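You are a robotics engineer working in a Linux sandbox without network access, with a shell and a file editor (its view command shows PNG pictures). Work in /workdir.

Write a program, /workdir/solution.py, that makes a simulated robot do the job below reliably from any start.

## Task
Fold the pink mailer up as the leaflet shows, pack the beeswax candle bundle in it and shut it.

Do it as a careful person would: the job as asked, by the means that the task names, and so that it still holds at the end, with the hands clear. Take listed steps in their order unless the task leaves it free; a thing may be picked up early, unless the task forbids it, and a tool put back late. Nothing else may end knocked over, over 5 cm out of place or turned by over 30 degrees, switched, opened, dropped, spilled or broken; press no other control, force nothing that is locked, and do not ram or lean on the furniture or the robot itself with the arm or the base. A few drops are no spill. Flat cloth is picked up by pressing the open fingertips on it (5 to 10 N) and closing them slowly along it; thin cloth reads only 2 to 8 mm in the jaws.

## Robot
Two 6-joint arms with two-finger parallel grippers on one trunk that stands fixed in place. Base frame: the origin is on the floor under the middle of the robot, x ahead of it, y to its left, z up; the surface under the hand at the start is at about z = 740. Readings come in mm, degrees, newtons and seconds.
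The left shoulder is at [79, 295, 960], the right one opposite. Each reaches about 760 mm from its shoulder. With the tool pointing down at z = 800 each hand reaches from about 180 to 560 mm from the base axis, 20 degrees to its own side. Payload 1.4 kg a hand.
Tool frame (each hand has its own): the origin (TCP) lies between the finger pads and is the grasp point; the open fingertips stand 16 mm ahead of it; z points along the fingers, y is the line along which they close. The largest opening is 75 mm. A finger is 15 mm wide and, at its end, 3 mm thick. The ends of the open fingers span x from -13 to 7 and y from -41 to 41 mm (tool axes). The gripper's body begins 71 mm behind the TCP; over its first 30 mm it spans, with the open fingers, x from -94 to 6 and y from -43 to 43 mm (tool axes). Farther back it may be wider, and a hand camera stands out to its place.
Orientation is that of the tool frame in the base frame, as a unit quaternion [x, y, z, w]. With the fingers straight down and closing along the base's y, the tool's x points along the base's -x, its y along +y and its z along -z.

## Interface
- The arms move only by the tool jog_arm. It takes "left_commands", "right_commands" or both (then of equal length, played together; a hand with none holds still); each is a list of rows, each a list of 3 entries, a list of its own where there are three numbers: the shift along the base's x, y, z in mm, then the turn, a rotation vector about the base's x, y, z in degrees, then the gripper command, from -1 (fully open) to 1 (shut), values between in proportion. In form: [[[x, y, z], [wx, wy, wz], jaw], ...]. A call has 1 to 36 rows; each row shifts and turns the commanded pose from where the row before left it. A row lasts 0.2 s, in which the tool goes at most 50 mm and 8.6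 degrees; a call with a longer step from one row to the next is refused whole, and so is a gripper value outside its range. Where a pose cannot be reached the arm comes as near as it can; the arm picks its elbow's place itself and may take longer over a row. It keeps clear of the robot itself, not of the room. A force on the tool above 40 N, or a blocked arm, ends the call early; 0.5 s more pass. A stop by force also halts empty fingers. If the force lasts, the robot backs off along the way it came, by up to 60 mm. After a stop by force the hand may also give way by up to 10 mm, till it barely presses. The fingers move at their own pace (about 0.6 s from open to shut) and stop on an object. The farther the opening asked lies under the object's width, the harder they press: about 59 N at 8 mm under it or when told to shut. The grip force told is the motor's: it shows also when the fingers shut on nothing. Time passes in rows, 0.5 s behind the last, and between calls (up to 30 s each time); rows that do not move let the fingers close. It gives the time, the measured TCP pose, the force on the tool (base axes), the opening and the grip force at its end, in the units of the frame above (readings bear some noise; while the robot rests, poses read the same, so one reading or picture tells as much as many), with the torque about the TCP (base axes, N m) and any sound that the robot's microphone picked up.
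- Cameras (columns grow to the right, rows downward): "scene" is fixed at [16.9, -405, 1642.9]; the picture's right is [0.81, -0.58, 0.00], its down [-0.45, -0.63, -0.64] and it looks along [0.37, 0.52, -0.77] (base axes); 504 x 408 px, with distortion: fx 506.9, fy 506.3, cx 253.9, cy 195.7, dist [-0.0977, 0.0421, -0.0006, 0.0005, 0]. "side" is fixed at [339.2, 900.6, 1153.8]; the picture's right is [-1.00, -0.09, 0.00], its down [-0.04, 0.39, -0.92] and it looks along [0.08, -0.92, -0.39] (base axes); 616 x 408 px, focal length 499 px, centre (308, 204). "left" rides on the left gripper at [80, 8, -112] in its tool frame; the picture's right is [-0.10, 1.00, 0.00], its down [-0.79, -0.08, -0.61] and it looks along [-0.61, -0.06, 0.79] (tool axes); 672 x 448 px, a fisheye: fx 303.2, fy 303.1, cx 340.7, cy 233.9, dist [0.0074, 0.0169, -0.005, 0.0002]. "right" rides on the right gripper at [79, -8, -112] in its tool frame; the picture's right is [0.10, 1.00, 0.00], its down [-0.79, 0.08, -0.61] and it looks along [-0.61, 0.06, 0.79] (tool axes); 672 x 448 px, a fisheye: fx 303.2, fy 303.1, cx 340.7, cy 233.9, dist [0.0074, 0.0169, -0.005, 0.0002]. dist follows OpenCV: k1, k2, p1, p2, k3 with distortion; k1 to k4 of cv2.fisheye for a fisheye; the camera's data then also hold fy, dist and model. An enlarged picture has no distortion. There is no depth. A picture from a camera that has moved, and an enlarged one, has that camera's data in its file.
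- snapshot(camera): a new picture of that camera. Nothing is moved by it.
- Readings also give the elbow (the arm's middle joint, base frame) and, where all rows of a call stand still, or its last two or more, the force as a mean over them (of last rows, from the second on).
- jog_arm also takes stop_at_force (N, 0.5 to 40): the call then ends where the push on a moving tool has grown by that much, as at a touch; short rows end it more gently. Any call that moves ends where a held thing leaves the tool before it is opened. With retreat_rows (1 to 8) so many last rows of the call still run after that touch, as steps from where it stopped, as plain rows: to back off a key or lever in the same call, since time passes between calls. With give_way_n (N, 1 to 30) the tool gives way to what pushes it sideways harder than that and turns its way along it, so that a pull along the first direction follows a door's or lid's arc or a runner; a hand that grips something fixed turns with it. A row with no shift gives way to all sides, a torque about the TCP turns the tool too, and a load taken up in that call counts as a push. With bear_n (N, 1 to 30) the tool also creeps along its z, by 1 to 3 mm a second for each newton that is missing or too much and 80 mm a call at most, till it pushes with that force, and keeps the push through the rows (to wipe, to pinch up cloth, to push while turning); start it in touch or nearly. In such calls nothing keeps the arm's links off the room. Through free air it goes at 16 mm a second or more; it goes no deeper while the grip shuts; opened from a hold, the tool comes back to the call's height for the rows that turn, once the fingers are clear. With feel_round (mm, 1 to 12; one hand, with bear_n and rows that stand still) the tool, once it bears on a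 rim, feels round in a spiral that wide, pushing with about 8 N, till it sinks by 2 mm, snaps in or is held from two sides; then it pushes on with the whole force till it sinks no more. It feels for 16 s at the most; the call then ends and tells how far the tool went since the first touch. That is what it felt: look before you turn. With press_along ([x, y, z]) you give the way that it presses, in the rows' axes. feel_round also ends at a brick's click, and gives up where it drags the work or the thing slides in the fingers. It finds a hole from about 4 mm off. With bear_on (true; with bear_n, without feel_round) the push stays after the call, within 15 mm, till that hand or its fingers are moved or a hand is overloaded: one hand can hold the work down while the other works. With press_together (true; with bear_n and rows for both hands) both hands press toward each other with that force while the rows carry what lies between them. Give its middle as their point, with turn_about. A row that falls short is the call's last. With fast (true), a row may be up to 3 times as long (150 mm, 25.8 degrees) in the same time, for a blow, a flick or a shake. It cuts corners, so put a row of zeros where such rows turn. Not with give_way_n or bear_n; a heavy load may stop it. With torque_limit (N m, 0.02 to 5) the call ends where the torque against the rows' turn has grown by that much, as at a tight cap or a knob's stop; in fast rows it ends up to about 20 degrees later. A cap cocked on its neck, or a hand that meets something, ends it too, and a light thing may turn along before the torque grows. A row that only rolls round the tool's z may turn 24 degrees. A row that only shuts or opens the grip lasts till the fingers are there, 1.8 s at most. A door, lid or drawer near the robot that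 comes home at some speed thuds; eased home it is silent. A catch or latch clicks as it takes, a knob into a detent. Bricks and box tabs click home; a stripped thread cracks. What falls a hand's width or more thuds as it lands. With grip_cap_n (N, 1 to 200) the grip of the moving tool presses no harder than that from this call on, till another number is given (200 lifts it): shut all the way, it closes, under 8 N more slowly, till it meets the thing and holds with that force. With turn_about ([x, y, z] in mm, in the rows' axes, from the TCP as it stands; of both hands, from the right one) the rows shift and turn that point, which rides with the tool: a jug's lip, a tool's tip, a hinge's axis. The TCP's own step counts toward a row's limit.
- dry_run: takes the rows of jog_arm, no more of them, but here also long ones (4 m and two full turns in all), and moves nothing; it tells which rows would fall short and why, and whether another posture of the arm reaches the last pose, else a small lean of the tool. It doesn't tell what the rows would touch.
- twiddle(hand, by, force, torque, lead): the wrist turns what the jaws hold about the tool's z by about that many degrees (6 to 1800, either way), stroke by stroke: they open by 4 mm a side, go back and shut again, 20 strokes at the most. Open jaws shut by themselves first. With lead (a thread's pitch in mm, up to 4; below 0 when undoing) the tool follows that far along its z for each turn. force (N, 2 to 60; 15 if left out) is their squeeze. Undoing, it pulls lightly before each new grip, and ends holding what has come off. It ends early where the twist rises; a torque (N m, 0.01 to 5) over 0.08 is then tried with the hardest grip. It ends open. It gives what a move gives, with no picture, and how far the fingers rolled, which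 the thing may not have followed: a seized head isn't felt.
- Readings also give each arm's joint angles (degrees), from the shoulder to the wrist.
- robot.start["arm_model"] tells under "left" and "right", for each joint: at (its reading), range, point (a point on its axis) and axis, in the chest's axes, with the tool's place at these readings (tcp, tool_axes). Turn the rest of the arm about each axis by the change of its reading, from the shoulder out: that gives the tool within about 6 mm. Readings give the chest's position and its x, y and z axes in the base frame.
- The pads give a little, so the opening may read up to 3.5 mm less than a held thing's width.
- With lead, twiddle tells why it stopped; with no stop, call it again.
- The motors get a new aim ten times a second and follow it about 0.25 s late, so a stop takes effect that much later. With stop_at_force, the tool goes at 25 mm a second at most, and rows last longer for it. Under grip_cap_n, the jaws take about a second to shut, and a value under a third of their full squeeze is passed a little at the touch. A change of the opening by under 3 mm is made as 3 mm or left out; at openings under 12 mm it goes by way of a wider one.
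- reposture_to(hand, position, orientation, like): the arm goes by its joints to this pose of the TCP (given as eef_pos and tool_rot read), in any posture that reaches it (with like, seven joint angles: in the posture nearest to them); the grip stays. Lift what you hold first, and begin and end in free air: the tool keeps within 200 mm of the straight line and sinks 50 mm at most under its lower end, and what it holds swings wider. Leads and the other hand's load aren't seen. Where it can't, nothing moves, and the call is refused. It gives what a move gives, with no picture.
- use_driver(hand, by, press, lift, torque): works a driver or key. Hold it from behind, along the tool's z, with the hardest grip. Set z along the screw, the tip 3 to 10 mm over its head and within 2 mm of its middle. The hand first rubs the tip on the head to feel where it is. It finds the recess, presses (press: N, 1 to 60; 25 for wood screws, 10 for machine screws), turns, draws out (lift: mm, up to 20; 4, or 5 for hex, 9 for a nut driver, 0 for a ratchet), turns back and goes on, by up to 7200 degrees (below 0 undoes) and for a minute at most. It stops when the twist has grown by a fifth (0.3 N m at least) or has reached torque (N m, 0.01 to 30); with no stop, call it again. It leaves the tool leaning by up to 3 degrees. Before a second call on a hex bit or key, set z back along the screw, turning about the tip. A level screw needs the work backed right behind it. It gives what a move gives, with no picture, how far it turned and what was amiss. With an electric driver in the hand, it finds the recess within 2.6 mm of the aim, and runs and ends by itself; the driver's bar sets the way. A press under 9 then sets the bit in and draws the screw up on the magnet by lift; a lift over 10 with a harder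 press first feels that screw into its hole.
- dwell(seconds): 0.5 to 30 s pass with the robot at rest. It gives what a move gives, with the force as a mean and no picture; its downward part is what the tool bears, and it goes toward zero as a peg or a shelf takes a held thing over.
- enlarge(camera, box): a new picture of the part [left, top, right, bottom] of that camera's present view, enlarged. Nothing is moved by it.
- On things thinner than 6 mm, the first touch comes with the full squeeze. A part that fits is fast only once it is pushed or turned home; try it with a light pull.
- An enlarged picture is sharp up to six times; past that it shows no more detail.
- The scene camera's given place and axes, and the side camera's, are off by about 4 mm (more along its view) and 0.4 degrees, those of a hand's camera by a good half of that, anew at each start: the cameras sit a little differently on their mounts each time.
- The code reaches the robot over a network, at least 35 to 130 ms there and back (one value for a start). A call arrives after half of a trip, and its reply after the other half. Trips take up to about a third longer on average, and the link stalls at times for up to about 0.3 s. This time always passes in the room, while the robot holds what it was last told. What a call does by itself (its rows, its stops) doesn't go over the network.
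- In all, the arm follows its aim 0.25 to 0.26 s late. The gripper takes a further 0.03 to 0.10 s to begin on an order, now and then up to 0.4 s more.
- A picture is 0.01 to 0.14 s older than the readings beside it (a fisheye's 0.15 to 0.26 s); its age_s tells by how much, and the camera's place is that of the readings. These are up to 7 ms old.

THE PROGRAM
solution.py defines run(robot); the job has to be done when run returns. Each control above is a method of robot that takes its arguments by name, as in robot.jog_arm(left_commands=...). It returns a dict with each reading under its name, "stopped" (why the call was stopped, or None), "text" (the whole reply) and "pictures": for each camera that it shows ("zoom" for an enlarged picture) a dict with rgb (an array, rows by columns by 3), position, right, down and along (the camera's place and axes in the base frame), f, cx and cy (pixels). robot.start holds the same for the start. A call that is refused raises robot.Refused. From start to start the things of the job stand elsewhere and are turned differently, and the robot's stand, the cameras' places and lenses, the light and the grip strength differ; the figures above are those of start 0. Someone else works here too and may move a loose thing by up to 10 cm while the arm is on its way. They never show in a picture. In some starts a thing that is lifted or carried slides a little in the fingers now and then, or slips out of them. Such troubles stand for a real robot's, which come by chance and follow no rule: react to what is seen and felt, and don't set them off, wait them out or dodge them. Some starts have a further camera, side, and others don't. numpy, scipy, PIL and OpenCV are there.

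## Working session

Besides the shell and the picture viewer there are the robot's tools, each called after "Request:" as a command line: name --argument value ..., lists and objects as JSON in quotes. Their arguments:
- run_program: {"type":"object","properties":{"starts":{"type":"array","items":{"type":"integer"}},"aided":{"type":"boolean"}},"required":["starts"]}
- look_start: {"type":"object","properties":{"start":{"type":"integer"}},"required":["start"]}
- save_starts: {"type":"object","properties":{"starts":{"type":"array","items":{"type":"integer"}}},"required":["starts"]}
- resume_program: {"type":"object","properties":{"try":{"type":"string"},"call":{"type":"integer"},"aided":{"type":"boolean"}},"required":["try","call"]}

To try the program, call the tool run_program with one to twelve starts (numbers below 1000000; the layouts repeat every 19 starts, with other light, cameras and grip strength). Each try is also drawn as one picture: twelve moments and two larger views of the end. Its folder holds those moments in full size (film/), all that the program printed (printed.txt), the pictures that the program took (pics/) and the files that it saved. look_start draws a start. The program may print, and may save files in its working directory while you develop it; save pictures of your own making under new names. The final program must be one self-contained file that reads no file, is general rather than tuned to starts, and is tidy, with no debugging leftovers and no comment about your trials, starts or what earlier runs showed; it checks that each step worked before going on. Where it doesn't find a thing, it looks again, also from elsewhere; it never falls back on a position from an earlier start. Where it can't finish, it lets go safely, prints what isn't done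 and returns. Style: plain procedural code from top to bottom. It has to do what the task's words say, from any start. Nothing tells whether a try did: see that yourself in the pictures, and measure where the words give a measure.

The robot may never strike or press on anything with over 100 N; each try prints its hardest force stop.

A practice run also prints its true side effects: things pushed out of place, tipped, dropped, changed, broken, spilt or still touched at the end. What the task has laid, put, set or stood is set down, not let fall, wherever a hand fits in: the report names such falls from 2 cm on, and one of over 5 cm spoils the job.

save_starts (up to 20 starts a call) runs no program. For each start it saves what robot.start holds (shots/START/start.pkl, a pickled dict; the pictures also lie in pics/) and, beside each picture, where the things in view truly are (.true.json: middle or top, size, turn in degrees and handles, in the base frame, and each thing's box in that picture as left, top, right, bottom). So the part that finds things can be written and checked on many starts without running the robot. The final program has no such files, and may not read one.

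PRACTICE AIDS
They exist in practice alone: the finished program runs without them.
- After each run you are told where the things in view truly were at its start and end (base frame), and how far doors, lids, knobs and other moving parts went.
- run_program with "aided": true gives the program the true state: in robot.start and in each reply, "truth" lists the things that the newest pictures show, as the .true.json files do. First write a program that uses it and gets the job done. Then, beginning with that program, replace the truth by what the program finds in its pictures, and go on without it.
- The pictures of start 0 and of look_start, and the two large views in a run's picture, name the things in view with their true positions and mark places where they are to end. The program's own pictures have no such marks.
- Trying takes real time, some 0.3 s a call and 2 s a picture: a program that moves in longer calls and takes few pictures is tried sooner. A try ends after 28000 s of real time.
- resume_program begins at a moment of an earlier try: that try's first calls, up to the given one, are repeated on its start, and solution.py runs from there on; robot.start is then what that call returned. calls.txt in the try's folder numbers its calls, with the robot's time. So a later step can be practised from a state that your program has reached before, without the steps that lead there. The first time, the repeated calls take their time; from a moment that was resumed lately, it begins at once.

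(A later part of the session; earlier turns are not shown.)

```bash
cd /workdir; ls; wc src/*.py dev/*.py; cat mk.sh mockall.sh
```

```text
dev
geo.py
m.png
m2.png
mk.sh
mockall.sh
mont.py
ov.py
ov0.png
ov10.png
pics
rect.py
rect_raw.png
rect_uv.npy
runs
shots
solution.py
src
src_090
src_old
start0
   186    869   6728 src/a_model.py
   267   1537  12176 src/b_arm.py
   285   1870  14618 src/c_vision.py
   555   3585  27775 src/d_steps.py
    20     88   1237 dev/an1.py
    38    120   2266 dev/an2.py
    17     56    971 dev/an3.py
    12     24    487 dev/an4.py
    17     48    995 dev/an5.py
    18     51   1057 dev/an6.py
    12     41    632 dev/an7.py
    12     27    661 dev/an8.py
    22     42   1148 dev/e1.py
    17     45    887 dev/e10.py
    16     34    681 dev/e11.py
    15     33    753 dev/e12.py
    32     73   1810 dev/e13.py
    29     46   1221 dev/e2.py
    16     55   1139 dev/e3.py
    26     39   1039 dev/e4.py
    26     45   1272 dev/e5.py
    20     47   1016 dev/e6.py
    22     40    987 dev/e7.py
    26     49   1248 dev/e8.py
    21     45    969 dev/e9.py
    26     67   1272 dev/e9b.py
    37     91   1864 dev/exp_cal.py
    85    361   5079 dev/harness.py
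    42    105   2383 dev/kin.py
     5     13    322 dev/lib.py
   154    562   8513 dev/lib1.py
    94    306   5986 dev/mock.py
    25     85   1522 dev/opt.py
    20     77   1062 dev/ov.py
    75    185   4321 dev/s1.py
    85    233   5203 dev/s2.py
    23     48   1313 dev/s3.py
    16     35    739 dev/top.py
    16    125   1318 dev/ve.py
    57    110   3498 dev/vis0.py
    15     41   1166 dev/vt2.py
    11     35    715 dev/vt3.py
    26     78   1732 dev/vtest.py
  2539  11466 131781 total
#!/bin/bash
# mk.sh file [checkpoint.pkl] : builds dev solution.py from src/*.py + harness + dev/file
cd /workdir; (cat src/[a-y]_*.py dev/harness.py; echo "RESUME='$( [ -n "$2" ] && base64 -w0 $2)'"; cat dev/$1) > solution.py
[ -n "$2" ] && python3 -c "import pickle;print('resume at call',pickle.load(open('$2','rb'))[:2])"
[ -z "$NOMOCK" ] && python3 dev/mock.py ${ST:-6}
#!/bin/bash
# mockall.sh 'grep-pattern' starts...
p=$1; shift
for i in "$@"; do echo $i; done | xargs -P2 -I{} sh -c "python3 dev/mock.py {} 2>&1 | grep -v '^mock ok' | grep -E '$p' | cut -c1-330 | sed 's/^/{} /'"
```

```bash
cd /workdir; cat src/a_model.py src/c_vision.py
```

```text
import re

import cv2
import numpy as np
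from scipy.spatial.transform import Rotation

TABLE = 740.0
CARD = 2.6
PRESS = 22.0
JOINTS = [0, 1, 3, 4, 5, 6]
STIFFNESS = np.array([80, 80, 80, 11.5, 10, 10])
TIP = np.array([0, 0, 16.0])
UP = np.array([0, 0, 1.0])
DOWN = np.diag([-1.0, 1, -1])
HAND_CORNERS = np.array([(x, y * k, z) for k in (-1, 1) for x, y, z in (
    (0, 38, 0), (-94, 50, -65), (6, 50, -65), (-94, 43, -100), (104, 22, -120), (104, 22, -155), (-73, 29, -150),
    (-73, 29, -215), (-15, 29, -215))])

S = {}
ARM = {}
BELIEF = {}


class Trouble(Exception):
    """A step that could not be done."""


# ---------------------------------------------------------------- rotations

def cross(a, b):
    return np.array([a[1] * b[2] - a[2] * b[1], a[2] * b[0] - a[0] * b[2], a[0] * b[1] - a[1] * b[0]])


def about(axis, radians):
    x, y, z = axis
    k = np.array([[0, -z, y], [z, 0, -x], [-y, x, 0]])
    return np.eye(3) + np.sin(radians) * k + (1 - np.cos(radians)) * k @ k


def yawed(degrees):
    return about(UP, np.radians(degrees))


def turned(vector):
    return Rotation.from_rotvec(np.radians(vector)).as_matrix()


def turn_of(matrix):
    return np.degrees(Rotation.from_matrix(matrix).as_rotvec())


def angle_about(axis, a, b):
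    return np.arctan2(axis @ cross(a, b), a @ b - (a @ axis) * (b @ axis))


def wrap(degrees):
    return (degrees + 180) % 360 - 180


def cos(degrees):
    return np.cos(np.radians(degrees))


def sin(degrees):
    return np.sin(np.radians(degrees))


# ---------------------------------------------------------------- the mailer

def both_halves(half):
    return half + [(-u, v) for u, v in half[::-1]]


def rim_of(outline):
    """Points along an outline, about 5 mm apart, and the way along it at each."""
    points, ways = [], []
    for a, b in zip(outline, np.roll(outline, -1, 0)):
        length = np.linalg.norm(b - a)
        count = int(length / 5.5)
        points += [a + (b - a) * (k + 0.5) / count for k in range(count)]
        ways += [(b - a) / length] * count
    return np.c_[points, np.full(len(points), CARD / 2)], np.c_[ways, np.zeros(len(ways))]


def build_panels():
    """Each panel's parent, crease (a point and the way out from it) and outline in the flat blank."""
    ear = [(92.4, 57.4), (139.3, 57.4), (143.2, 61.4), (143.2, 87.3), (118.3, 101.6), (92.4, 103.6)]
    inner = [(153.7, 51.7), (203.7, 48.7), (203.7, 41), (206.7, 37), (206.7, 20), (203.7, 17)]
    wing = [(84.6, 108.7), (91.5, 109.7), (97.5, 113), (105.5, 119.5), (113.5, 129.6), (120.5, 141),
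            (127.2, 153), (127.2, 189.7), (84.6, 204.3)]
    table = {
        "base": (None, (0, 0), (0, 1), both_halves([(95.7, -54), (95.7, 54)])),
        "front": ("base", (0, -54), (0, -1),
                  both_halves([(4, -95.2), (9.5, -100), (11, -105.4), (93.6, -105.4), (93.6, -54)])),
        "back": ("base", (0, 54), (0, 1), both_halves([(93.6, 54), (93.6, 104.9)])),
        "lid": ("back", (0, 104.9), (0, 1), both_halves([(85.7, 104.9), (85.7, 209.7)])),
        "tuck": ("lid", (0, 209.7), (0, 1),
                 both_halves([(80.4, 209.7), (80.4, 234), (78.6, 242.5), (74, 249.7), (66.8, 254.3), (58.4, 256)]))}
    for side, k in (("left", -1), ("right", 1)):
        for name, parent, crease, outline in (
                ("front ear", "front", 92.4, [(u, -v) for u, v in ear]),
                ("back ear", "back", 92.4, ear),
                ("wing", "lid", 84.6, wing),
                ("outer", "base", 95.7, [(95.7, -55.9), (146.7, -55.9), (146.7, 55.9), (95.7, 55.9)]),
                ("top", side + " outer", 146.7, [(146.7, -51.7), (153.7, -51.7), (153.7, 51.7), (146.7, 51.7)]),
                ("inner", side + " top", 153.7, inner + [(u, -v) for u, v in inner[::-1]])):
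            table[side + " " + name] = (parent, (k * crease, 0), (k, 0), [(k * u, v) for u, v in outline])
    panels = {}
    for name, (parent, crease, out, outline) in table.items():
        outline = np.array(outline, float)
        if cv2.contourArea(outline.astype("f4"), oriented=True) < 0:
            outline = outline[::-1]
        filled = cv2.fillPoly(np.zeros((1100, 1100), "u1"), [((outline + 275) * 32).astype("i4")], 1, shift=4)
        panels[name] = dict(parent=parent, crease=np.array([*crease, CARD / 2]), axis=cross((*out, 0), UP),
                            outline=outline, rim=rim_of(outline), filled=filled)
    return panels


PANELS = build_panels()


def hinges_of(name):
    """The panels whose creases carry this panel, its own among them."""
    return [] if name == "base" else hinges_of(PANELS[name]["parent"]) + [name]


def panel_places():
    """For each panel the turn and shift that carry it from the flat blank to where it is in the base frame."""
    places = {"base": box_frame()}
    for name, panel in PANELS.items():
        if panel["parent"]:
            turn, shift = places[panel["parent"]]
            fold = about(panel["axis"], np.radians(angle(name)))
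            places[name] = (turn @ fold, shift + turn @ (panel["crease"] - fold @ panel["crease"]))
    return places


# ---------------------------------------------------------------- what is believed

def start_belief():
    """One vector with a covariance holds the mailer's place and folds and the errors of cameras and arms."""
    spreads = {"place": [300, 300, 100], **{name: [0.5] for name in PANELS if name != "base"}}
    for camera in ("scene", "side"):
        spreads[camera] = [3, 3, 6, 0.4, 0.4, 0.4]
    for hand in ("left", "right"):
        spreads.update({hand: [1.5, 1.5, 2.5, 0.25, 0.25, 0.25], hand + " joints": [1, 1.5, 2, 2.5, 2.5, 2.5],
                        hand + " shift": [6, 2, 2]})
    ends = np.cumsum([len(spread) for spread in spreads.values()])
    BELIEF.update(slot={name: slice(end - len(spread), end) for (name, spread), end in zip(spreads.items(), ends)},
                  mean=np.zeros(ends[-1]), cov=np.diag(np.concatenate(list(spreads.values())) ** 2.0))


def value(name):
    return BELIEF["mean"][BELIEF["slot"][name]]


def doubt(name):
    return np.sqrt(np.diag(BELIEF["cov"])[BELIEF["slot"][name]])


def expect(name, mean, spread):
    """Something has changed: it is now about there, within that spread."""
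    slot = BELIEF["slot"][name]
    BELIEF["mean"][slot] = mean
    BELIEF["cov"][slot, slot] += np.diag(np.ones(slot.stop - slot.start) * np.square(spread))


def angle(name):
    return value(name)[0]


def box_frame():
    x, y, yaw = value("place")
    return yawed(yaw), np.array([x, y, TABLE])


def from_box(point):
    axes, centre = box_frame()
    return centre + np.asarray(point, float) @ axes.T


def to_box(point):
    axes, centre = box_frame()
    return (point - centre) @ axes


# ---------------------------------------------------------------- seeing

def take_picture(camera):
    """A camera's new picture with its redness, and its tint: above 0 on pink card, below 0 on the green table."""
    picture = dict(S["robot"].snapshot(camera=camera)["pictures"][camera], name=camera)
    colours = cv2.GaussianBlur(picture["rgb"].astype("f4"), (0, 0), 0.7)
    red, green = colours[..., 0], colours[..., 1]
    picture.update(red=red.copy(), tint=(red - green) / (red + green + 20))
    if camera in ARM:
        picture["q"] = read_joints(S["reading"], camera)
    return picture


def screws(axes, points):
    """The motion of space (shift over turn) for a degree about each of these axes through its point."""
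    return np.radians(np.c_[np.cross(points, axes), axes]).T


def camera_of(picture):
    """The camera's true place and axes, and how each part of the belief moves it."""
    name, slot = picture["name"], BELIEF["slot"]
    place = np.array(picture["position"])
    axes = Rotation.from_matrix(np.array([picture["right"], picture["down"], picture["along"]]).T).as_matrix()
    moves = np.zeros((6, len(BELIEF["mean"])))
    if name in ARM:
        tcp, tool = forward(ARM[name]["chain"], picture["q"])[:2]
        true_tcp, true_tool, jacobian, points = forward(ARM[name]["chain"],
                                                        picture["q"] + np.radians(value(name + " joints")))
        turn = true_tool @ tool.T
        place, axes = true_tcp + value(name + " shift") + turn @ (place - tcp), turn @ axes
        moves[:, slot[name + " joints"]] = screws(jacobian[3:].T, points)
        moves[:, slot[name + " shift"]] = np.eye(6, 3)
    moves[:, slot[name]] = np.c_[np.r_[axes, np.zeros((3, 3))], screws(axes.T, place)]
    return place + axes @ value(name)[:3], axes @ turned(value(name)[3:]), moves


def project(picture, camera, points):
    seen = (points - camera[0]) @ camera[1]
    x, y, z = seen[..., 0], seen[..., 1], seen[..., 2]
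    k = picture.get("dist", np.zeros(5))
    if picture.get("model") == "fisheye":
        radius = np.hypot(x, y) + 1e-9
        off = np.minimum(np.arctan2(radius, z), 1.6)
        gain = off * np.polyval([*k[::-1], 1], off ** 2) / radius
        x, y = x * gain, y * gain
    else:
        x, y = x / np.maximum(z, 1), y / np.maximum(z, 1)
        square = np.minimum(x * x + y * y, 1)
        gain = np.polyval([k[4], k[1], k[0], 1], square)
        x, y = (x * gain + 2 * k[2] * x * y + k[3] * (square + 2 * x * x),
                y * gain + 2 * k[3] * x * y + k[2] * (square + 2 * y * y))
    return np.stack([x * picture["f"] + picture["cx"], y * picture.get("fy", picture["f"]) + picture["cy"]], -1)


def sample(image, pixels):
    return cv2.remap(image, pixels[..., 0].astype("f4"), pixels[..., 1].astype("f4"), cv2.INTER_LINEAR)


def unit(vectors):
    return vectors / (np.linalg.norm(vectors, axis=-1, keepdims=True) + 1e-9)


def depth_to_card(places, eye, rays):
    """How far these rays go before they meet the mailer."""
    depth = np.full(len(rays), np.inf)
    for name, (turn, shift) in places.items():
        start, ways = (eye - shift) @ turn, rays @ turn
        for face in (0, CARD):
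            far = (face - start[2]) / (ways[:, 2] + 1e-9)
            u, v = np.clip((start[:2] + far[:, None] * ways[:, :2] + 275) * 2 + 0.5, 0, 1099).astype(int).T
            depth = np.where((PANELS[name]["filled"][v, u] > 0) & (far > 0), np.minimum(depth, far), depth)
    return depth


def visible_rim(eye):
    """The rim points that an eye sees as edges: place, way outward, panel, and whether card lies behind."""
    places, parts = panel_places(), []
    for index, (name, (turn, shift)) in enumerate(places.items()):
        points, ways = PANELS[name]["rim"]
        outward = np.cross(ways, UP) @ turn.T
        points, ways = points @ turn.T + shift, ways @ turn.T
        across = unit(np.cross(ways, points - eye))
        across *= np.sign((across * outward).sum(1))[:, None]
        points = points + np.sign(across @ turn[:, 2])[:, None] * turn[:, 2] * CARD / 2
        parts.append(np.c_[points, across, np.full(len(points), index)])
    parts = np.vstack(parts)
    points, across, panel = parts[:, :3], parts[:, 3:6], parts[:, 6].astype(int)
    beyond = np.minimum(*[depth_to_card(places, eye, unit(points + step * across - eye)) for step in (1.2, 4.5)])
    edge = beyond > np.linalg.norm(points - eye, axis=1) + 12
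    return points[edge], across[edge], panel[edge], np.isfinite(beyond[edge])


def find_edges(picture, camera, rim, reach):
    """For each rim point its pixel and normal, the offset of the nearest fitting edge, and that edge's strength."""
    points, across, panel, backed = rim
    pixels = project(picture, camera, points)
    along = project(picture, camera, points + np.cross(across, unit(points - camera[0]))) - pixels
    normal = unit(along[:, ::-1] * [1, -1])
    normal *= np.sign(((project(picture, camera, points + across) - pixels) * normal).sum(1))[:, None]
    steps = np.arange(-np.ceil(reach.max()) - 4, np.ceil(reach.max()) + 4.1, 0.5)
    lines = pixels[:, None] + steps[:, None] * normal[:, None]
    tint, red = sample(picture["tint"], lines), np.log(sample(picture["red"], lines) + 20)
    fall = red[:, 7:-9] - red[:, 9:-7]
    fall = np.where(backed[:, None], abs(fall), fall)
    fits = (tint[:, :-16] > 0.06) & np.where(backed[:, None], tint[:, 16:] > 0.06, tint[:, 16:] < -0.04)
    steps = steps[8:-8]
    peak = (fall >= np.roll(fall, 1, 1)) & (fall >= np.roll(fall, -1, 1)) & fits & (abs(steps) < reach[:, None])
    best = np.clip((fall * peak / (1 + (steps / reach[:, None]) ** 2)).argmax(1), 1, len(steps) - 2)
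    before, top, after = (fall[np.arange(len(best)), best + k] for k in (-1, 0, 1))
    offset = steps[best] + 0.25 * np.clip((before - after) / np.minimum(before - 2 * top + after, -1e-6), -1, 1)
    return pixels, normal, offset, top * peak[np.arange(len(best)), best]


def edge_slopes(picture, camera, rim, normal):
    """By how many pixels each rim point moves along its normal with each part of the belief; pixels a mm."""
    points, panel, slot = rim[0], rim[2], BELIEF["slot"]
    pixels = project(picture, camera, points)
    pull = np.array([((project(picture, camera, points + way) - pixels) * normal).sum(1) for way in np.eye(3)]).T
    wrench = np.c_[pull, np.cross(points, pull)]
    slopes = -wrench @ camera[2]
    slopes[:, slot["place"]] = wrench @ np.c_[np.eye(6, 2), screws(UP[None], from_box((0, 0, 0)))]
    for name, (turn, shift) in list(panel_places().items())[1:]:
        carried = np.array([name in hinges_of(child) for child in PANELS])[panel]
        hinge = screws((turn @ PANELS[name]["axis"])[None], turn @ PANELS[name]["crease"] + shift)
        slopes[:, slot[name]] = carried[:, None] * (wrench @ hinge)
    return slopes, np.linalg.norm(pull, axis=1)


def fit_edges(picture, prior, reaches):
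    """Moves the belief so that the mailer's rim lies on the picture's edges; gives the new covariance."""
    cov, weights = BELIEF["cov"], np.linalg.inv(BELIEF["cov"])
    for widest in reaches:
        camera = camera_of(picture)
        rim = visible_rim(camera[0])
        pixels, normal = find_edges(picture, camera, rim, np.ones(len(rim[0])))[:2]
        slopes, scale = edge_slopes(picture, camera, rim, normal)
        reach = np.minimum(3 + 3 * np.sqrt(((slopes @ BELIEF["cov"]) * slopes).sum(1)), widest)
        offset, strength = find_edges(picture, camera, rim, reach)[2:]
        used = (strength > 0.025) & (~rim[3] | (widest < 7))
        slopes, offset = slopes[used], offset[used]
        noise = (0.7 + 0.6 * scale[used]) * (1 + rim[3][used])
        step = np.zeros(len(prior))
        for _ in range(6):
            trust = 1 / (1 + ((offset - slopes @ step) / (0.3 + widest / 6)) ** 2) / noise ** 2
            cov = np.linalg.inv(weights + (slopes.T * trust) @ slopes)
            step = cov @ (slopes.T @ (trust * offset) + weights @ (prior - BELIEF["mean"]))
        BELIEF["mean"] += step
    return (cov + cov.T) / 2


def evidence(picture):
    """For each rim point in view 1 where the picture bears it out, -1 where it speaks against it; its panel."""
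    camera = camera_of(picture)
    rim = visible_rim(camera[0])
    pixels, normal, offset, strength = find_edges(picture, camera, rim, np.full(len(rim[0]), 3.0))
    inside, outside = sample(picture["tint"], pixels[:, None] + normal[:, None] * [[-4], [4]]).T
    against = (inside < -0.04) | (outside > 0.06)
    return np.where(strength > 0.025, 1 - abs(offset) / 5, -1.0 * against) * np.where(rim[3], 0.4, 1), rim[2]


def scan_fold(picture, name):
    """Tries a fold at many angles and keeps the one that the picture and the expectation favour."""
    expected, spread = angle(name), doubt(name)[0]
    tries = expected + np.arange(-3 * spread, 3 * spread, 2.0)
    tries, scores = tries[(tries > -6) & (tries < 178)], []
    for degrees in tries:
        value(name)[:] = degrees
        scores.append(evidence(picture)[0].sum() - ((degrees - expected) / spread) ** 2)
    value(name)[:] = tries[np.argmax(scores)]


def search_place(picture, span, turns):
    """Tries the mailer at many places round the expected one and keeps the best."""
    camera, (x, y, yaw) = camera_of(picture), value("place")
    grid = np.arange(-span, span + 1, 9.0)
    shifts = np.array(np.meshgrid(grid, grid, [0.0])).reshape(3, -1, 1).transpose(1, 2, 0)
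    kind = cv2.blur((picture["tint"] > 0.06).astype("f4") - (picture["tint"] < -0.04), (3, 3))
    best = (-np.inf, x, y, yaw)
    for turn in turns:
        value("place")[:] = x, y, yaw + turn
        points, across, _, backed = visible_rim(camera[0])
        points, across = points[~backed][::4], across[~backed][::4]
        inside, outside = (sample(kind, project(picture, camera, points + step * across + shifts)) for step in (-7, 7))
        score = np.minimum(inside, -outside).sum(1) + 0.3 * np.minimum(inside, 0).sum(1)
        best = max(best, (score.max(), *(shifts[score.argmax(), 0, :2] + (x, y)), wrap(yaw + turn)))
    value("place")[:] = best[1:]


def see(picture):
    """Brings the belief in line with a picture; leaves it as it was and gives False where the two do not agree."""
    prior = BELIEF["mean"].copy()
    if doubt("place")[0] > 25:
        turns = np.arange(-180, 180, 5)
        search_place(picture, min(2.5 * doubt("place")[0], 300), turns[abs(turns) < 3 * doubt("place")[2]])
        if doubt("place")[0] > 200:
            prior = BELIEF["mean"].copy()
    fit_edges(picture, prior, (40, 25, 14, 8))
    for name in list(PANELS)[1:]:
        if doubt(name)[0] > 4:
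            scan_fold(picture, name)
    cov = fit_edges(picture, prior, (8, 5, 3, 3))
    votes = evidence(picture)[0]
    S["votes"] = votes[votes > 0].sum(), -votes[votes < -0.5].sum()
    if S["votes"][0] < 25 + 2 * S["votes"][1]:
        BELIEF["mean"][:] = prior
        return False
    BELIEF["cov"] = cov
    return True


def fingertip_near(picture, pixel):
    """The middle of the dark fingertip's end near this pixel."""
    window = np.mgrid[-16:16:0.25, -14:14:0.25][::-1].transpose(1, 2, 0) + pixel
    light = sample(picture["rgb"].max(2).astype("f4"), window)
    dark = light < (np.percentile(light, 4) + np.percentile(light[:24], 10)) / 2
    blobs = cv2.connectedComponents(dark.astype("u1"))[1]
    return window[blobs == np.bincount(blobs[-1], dark[-1]).argmax()][:480].mean(0)


def see_fingertips(picture):
    """The open fingertips in a hand's picture tell how its camera sits on the hand."""
    hand, cov = picture["name"], BELIEF["cov"]
    tip, tool = fingertips(hand, picture["q"])
    ends = tip + np.array([(4.3, k * (opening(hand) / 2 + 2.5), -1) for k in (-1, 1)]) @ tool.T
    expected = project(picture, camera_of(picture), ends)
    slopes = np.zeros((4, len(cov)))
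    for k in np.arange(len(cov))[BELIEF["slot"][hand]]:
        BELIEF["mean"][k] += 1
        slopes[:, k] = (project(picture, camera_of(picture), ends) - expected).ravel()
        BELIEF["mean"][k] -= 1
    miss = np.array([fingertip_near(picture, pixel) - pixel for pixel in expected]).ravel()
    weights = np.linalg.inv(slopes @ cov @ slopes.T + 1.2 * np.eye(4))
    if miss @ weights @ miss < 16:
        gain = cov @ slopes.T @ weights
        BELIEF["mean"] += gain @ miss
        BELIEF["cov"] = cov - gain @ slopes @ cov


def look(hand):
    """Looks at the mailer from where the hand is; gives by how many mm it lies off the expected place."""
    before = value("place").copy()
    for name in ARM:
        expect(name + " joints", value(name + " joints"), 0.1)
    picture = take_picture(hand)
    if not see(picture):
        for name in list(PANELS)[1:]:
            expect(name, angle(name), 12)
    elif True:
        return np.linalg.norm((value("place") - before) * [1, 1, 2])
    if not see(picture):
        expect("place", before, [45, 45, 20])
        if not (see(take_picture("scene")) | see(picture)):
            raise Trouble("the mailer is not seen where it should be")
    return np.linalg.norm((value("place") - before) * [1, 1, 2])


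def cleaned(mask, width=3):
    return cv2.morphologyEx(mask.astype("u1"), cv2.MORPH_OPEN, np.ones((width, width)))


def top_view(picture, height):
    """Points 2 mm apart on a level plane, the picture's colours there, and which lie within the green table."""
    points = np.mgrid[40:760:2.0, -680:600:2.0, TABLE + height:TABLE + height + 1][..., 0].transpose(1, 2, 0)
    pixels = project(picture, camera_of(picture), points)
    table = cleaned(sample(picture["tint"], pixels) < -0.06, 9)
    if table.any():
        cv2.fillConvexPoly(table, cv2.convexHull(cv2.findNonZero(table)), 1)
    return points[..., :2], sample(picture["rgb"], pixels).astype("f4").transpose(2, 0, 1), table > 0


def find_bundle(picture):
    """The middle and direction of the yellow wax in a picture and whether the whole bundle shows, or None."""
    points, (red, green, blue), table = top_view(picture, 24)
    wax = cleaned(table & (red > green) & (green > 1.6 * blue + 8))
    if wax.sum() < 30:
        return None
    densest = points.reshape(-1, 2)[cv2.blur(wax.astype("f4"), (41, 41)).argmax()]
    spots = points[(wax > 0) & (np.linalg.norm(points - densest, axis=2) < 150)]
    axes = np.linalg.eigh(np.cov(spots.T))[1]
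    low, high = np.percentile(spots @ axes, (1, 99), axis=0)
    width, length = high - low
    return dict(centre=axes @ (low + high) / 2, yaw=np.degrees(np.arctan2(axes[1, 1], axes[0, 1])),
                whole=42 < width < 72 and 118 < length < 156, size=(width, length))
```

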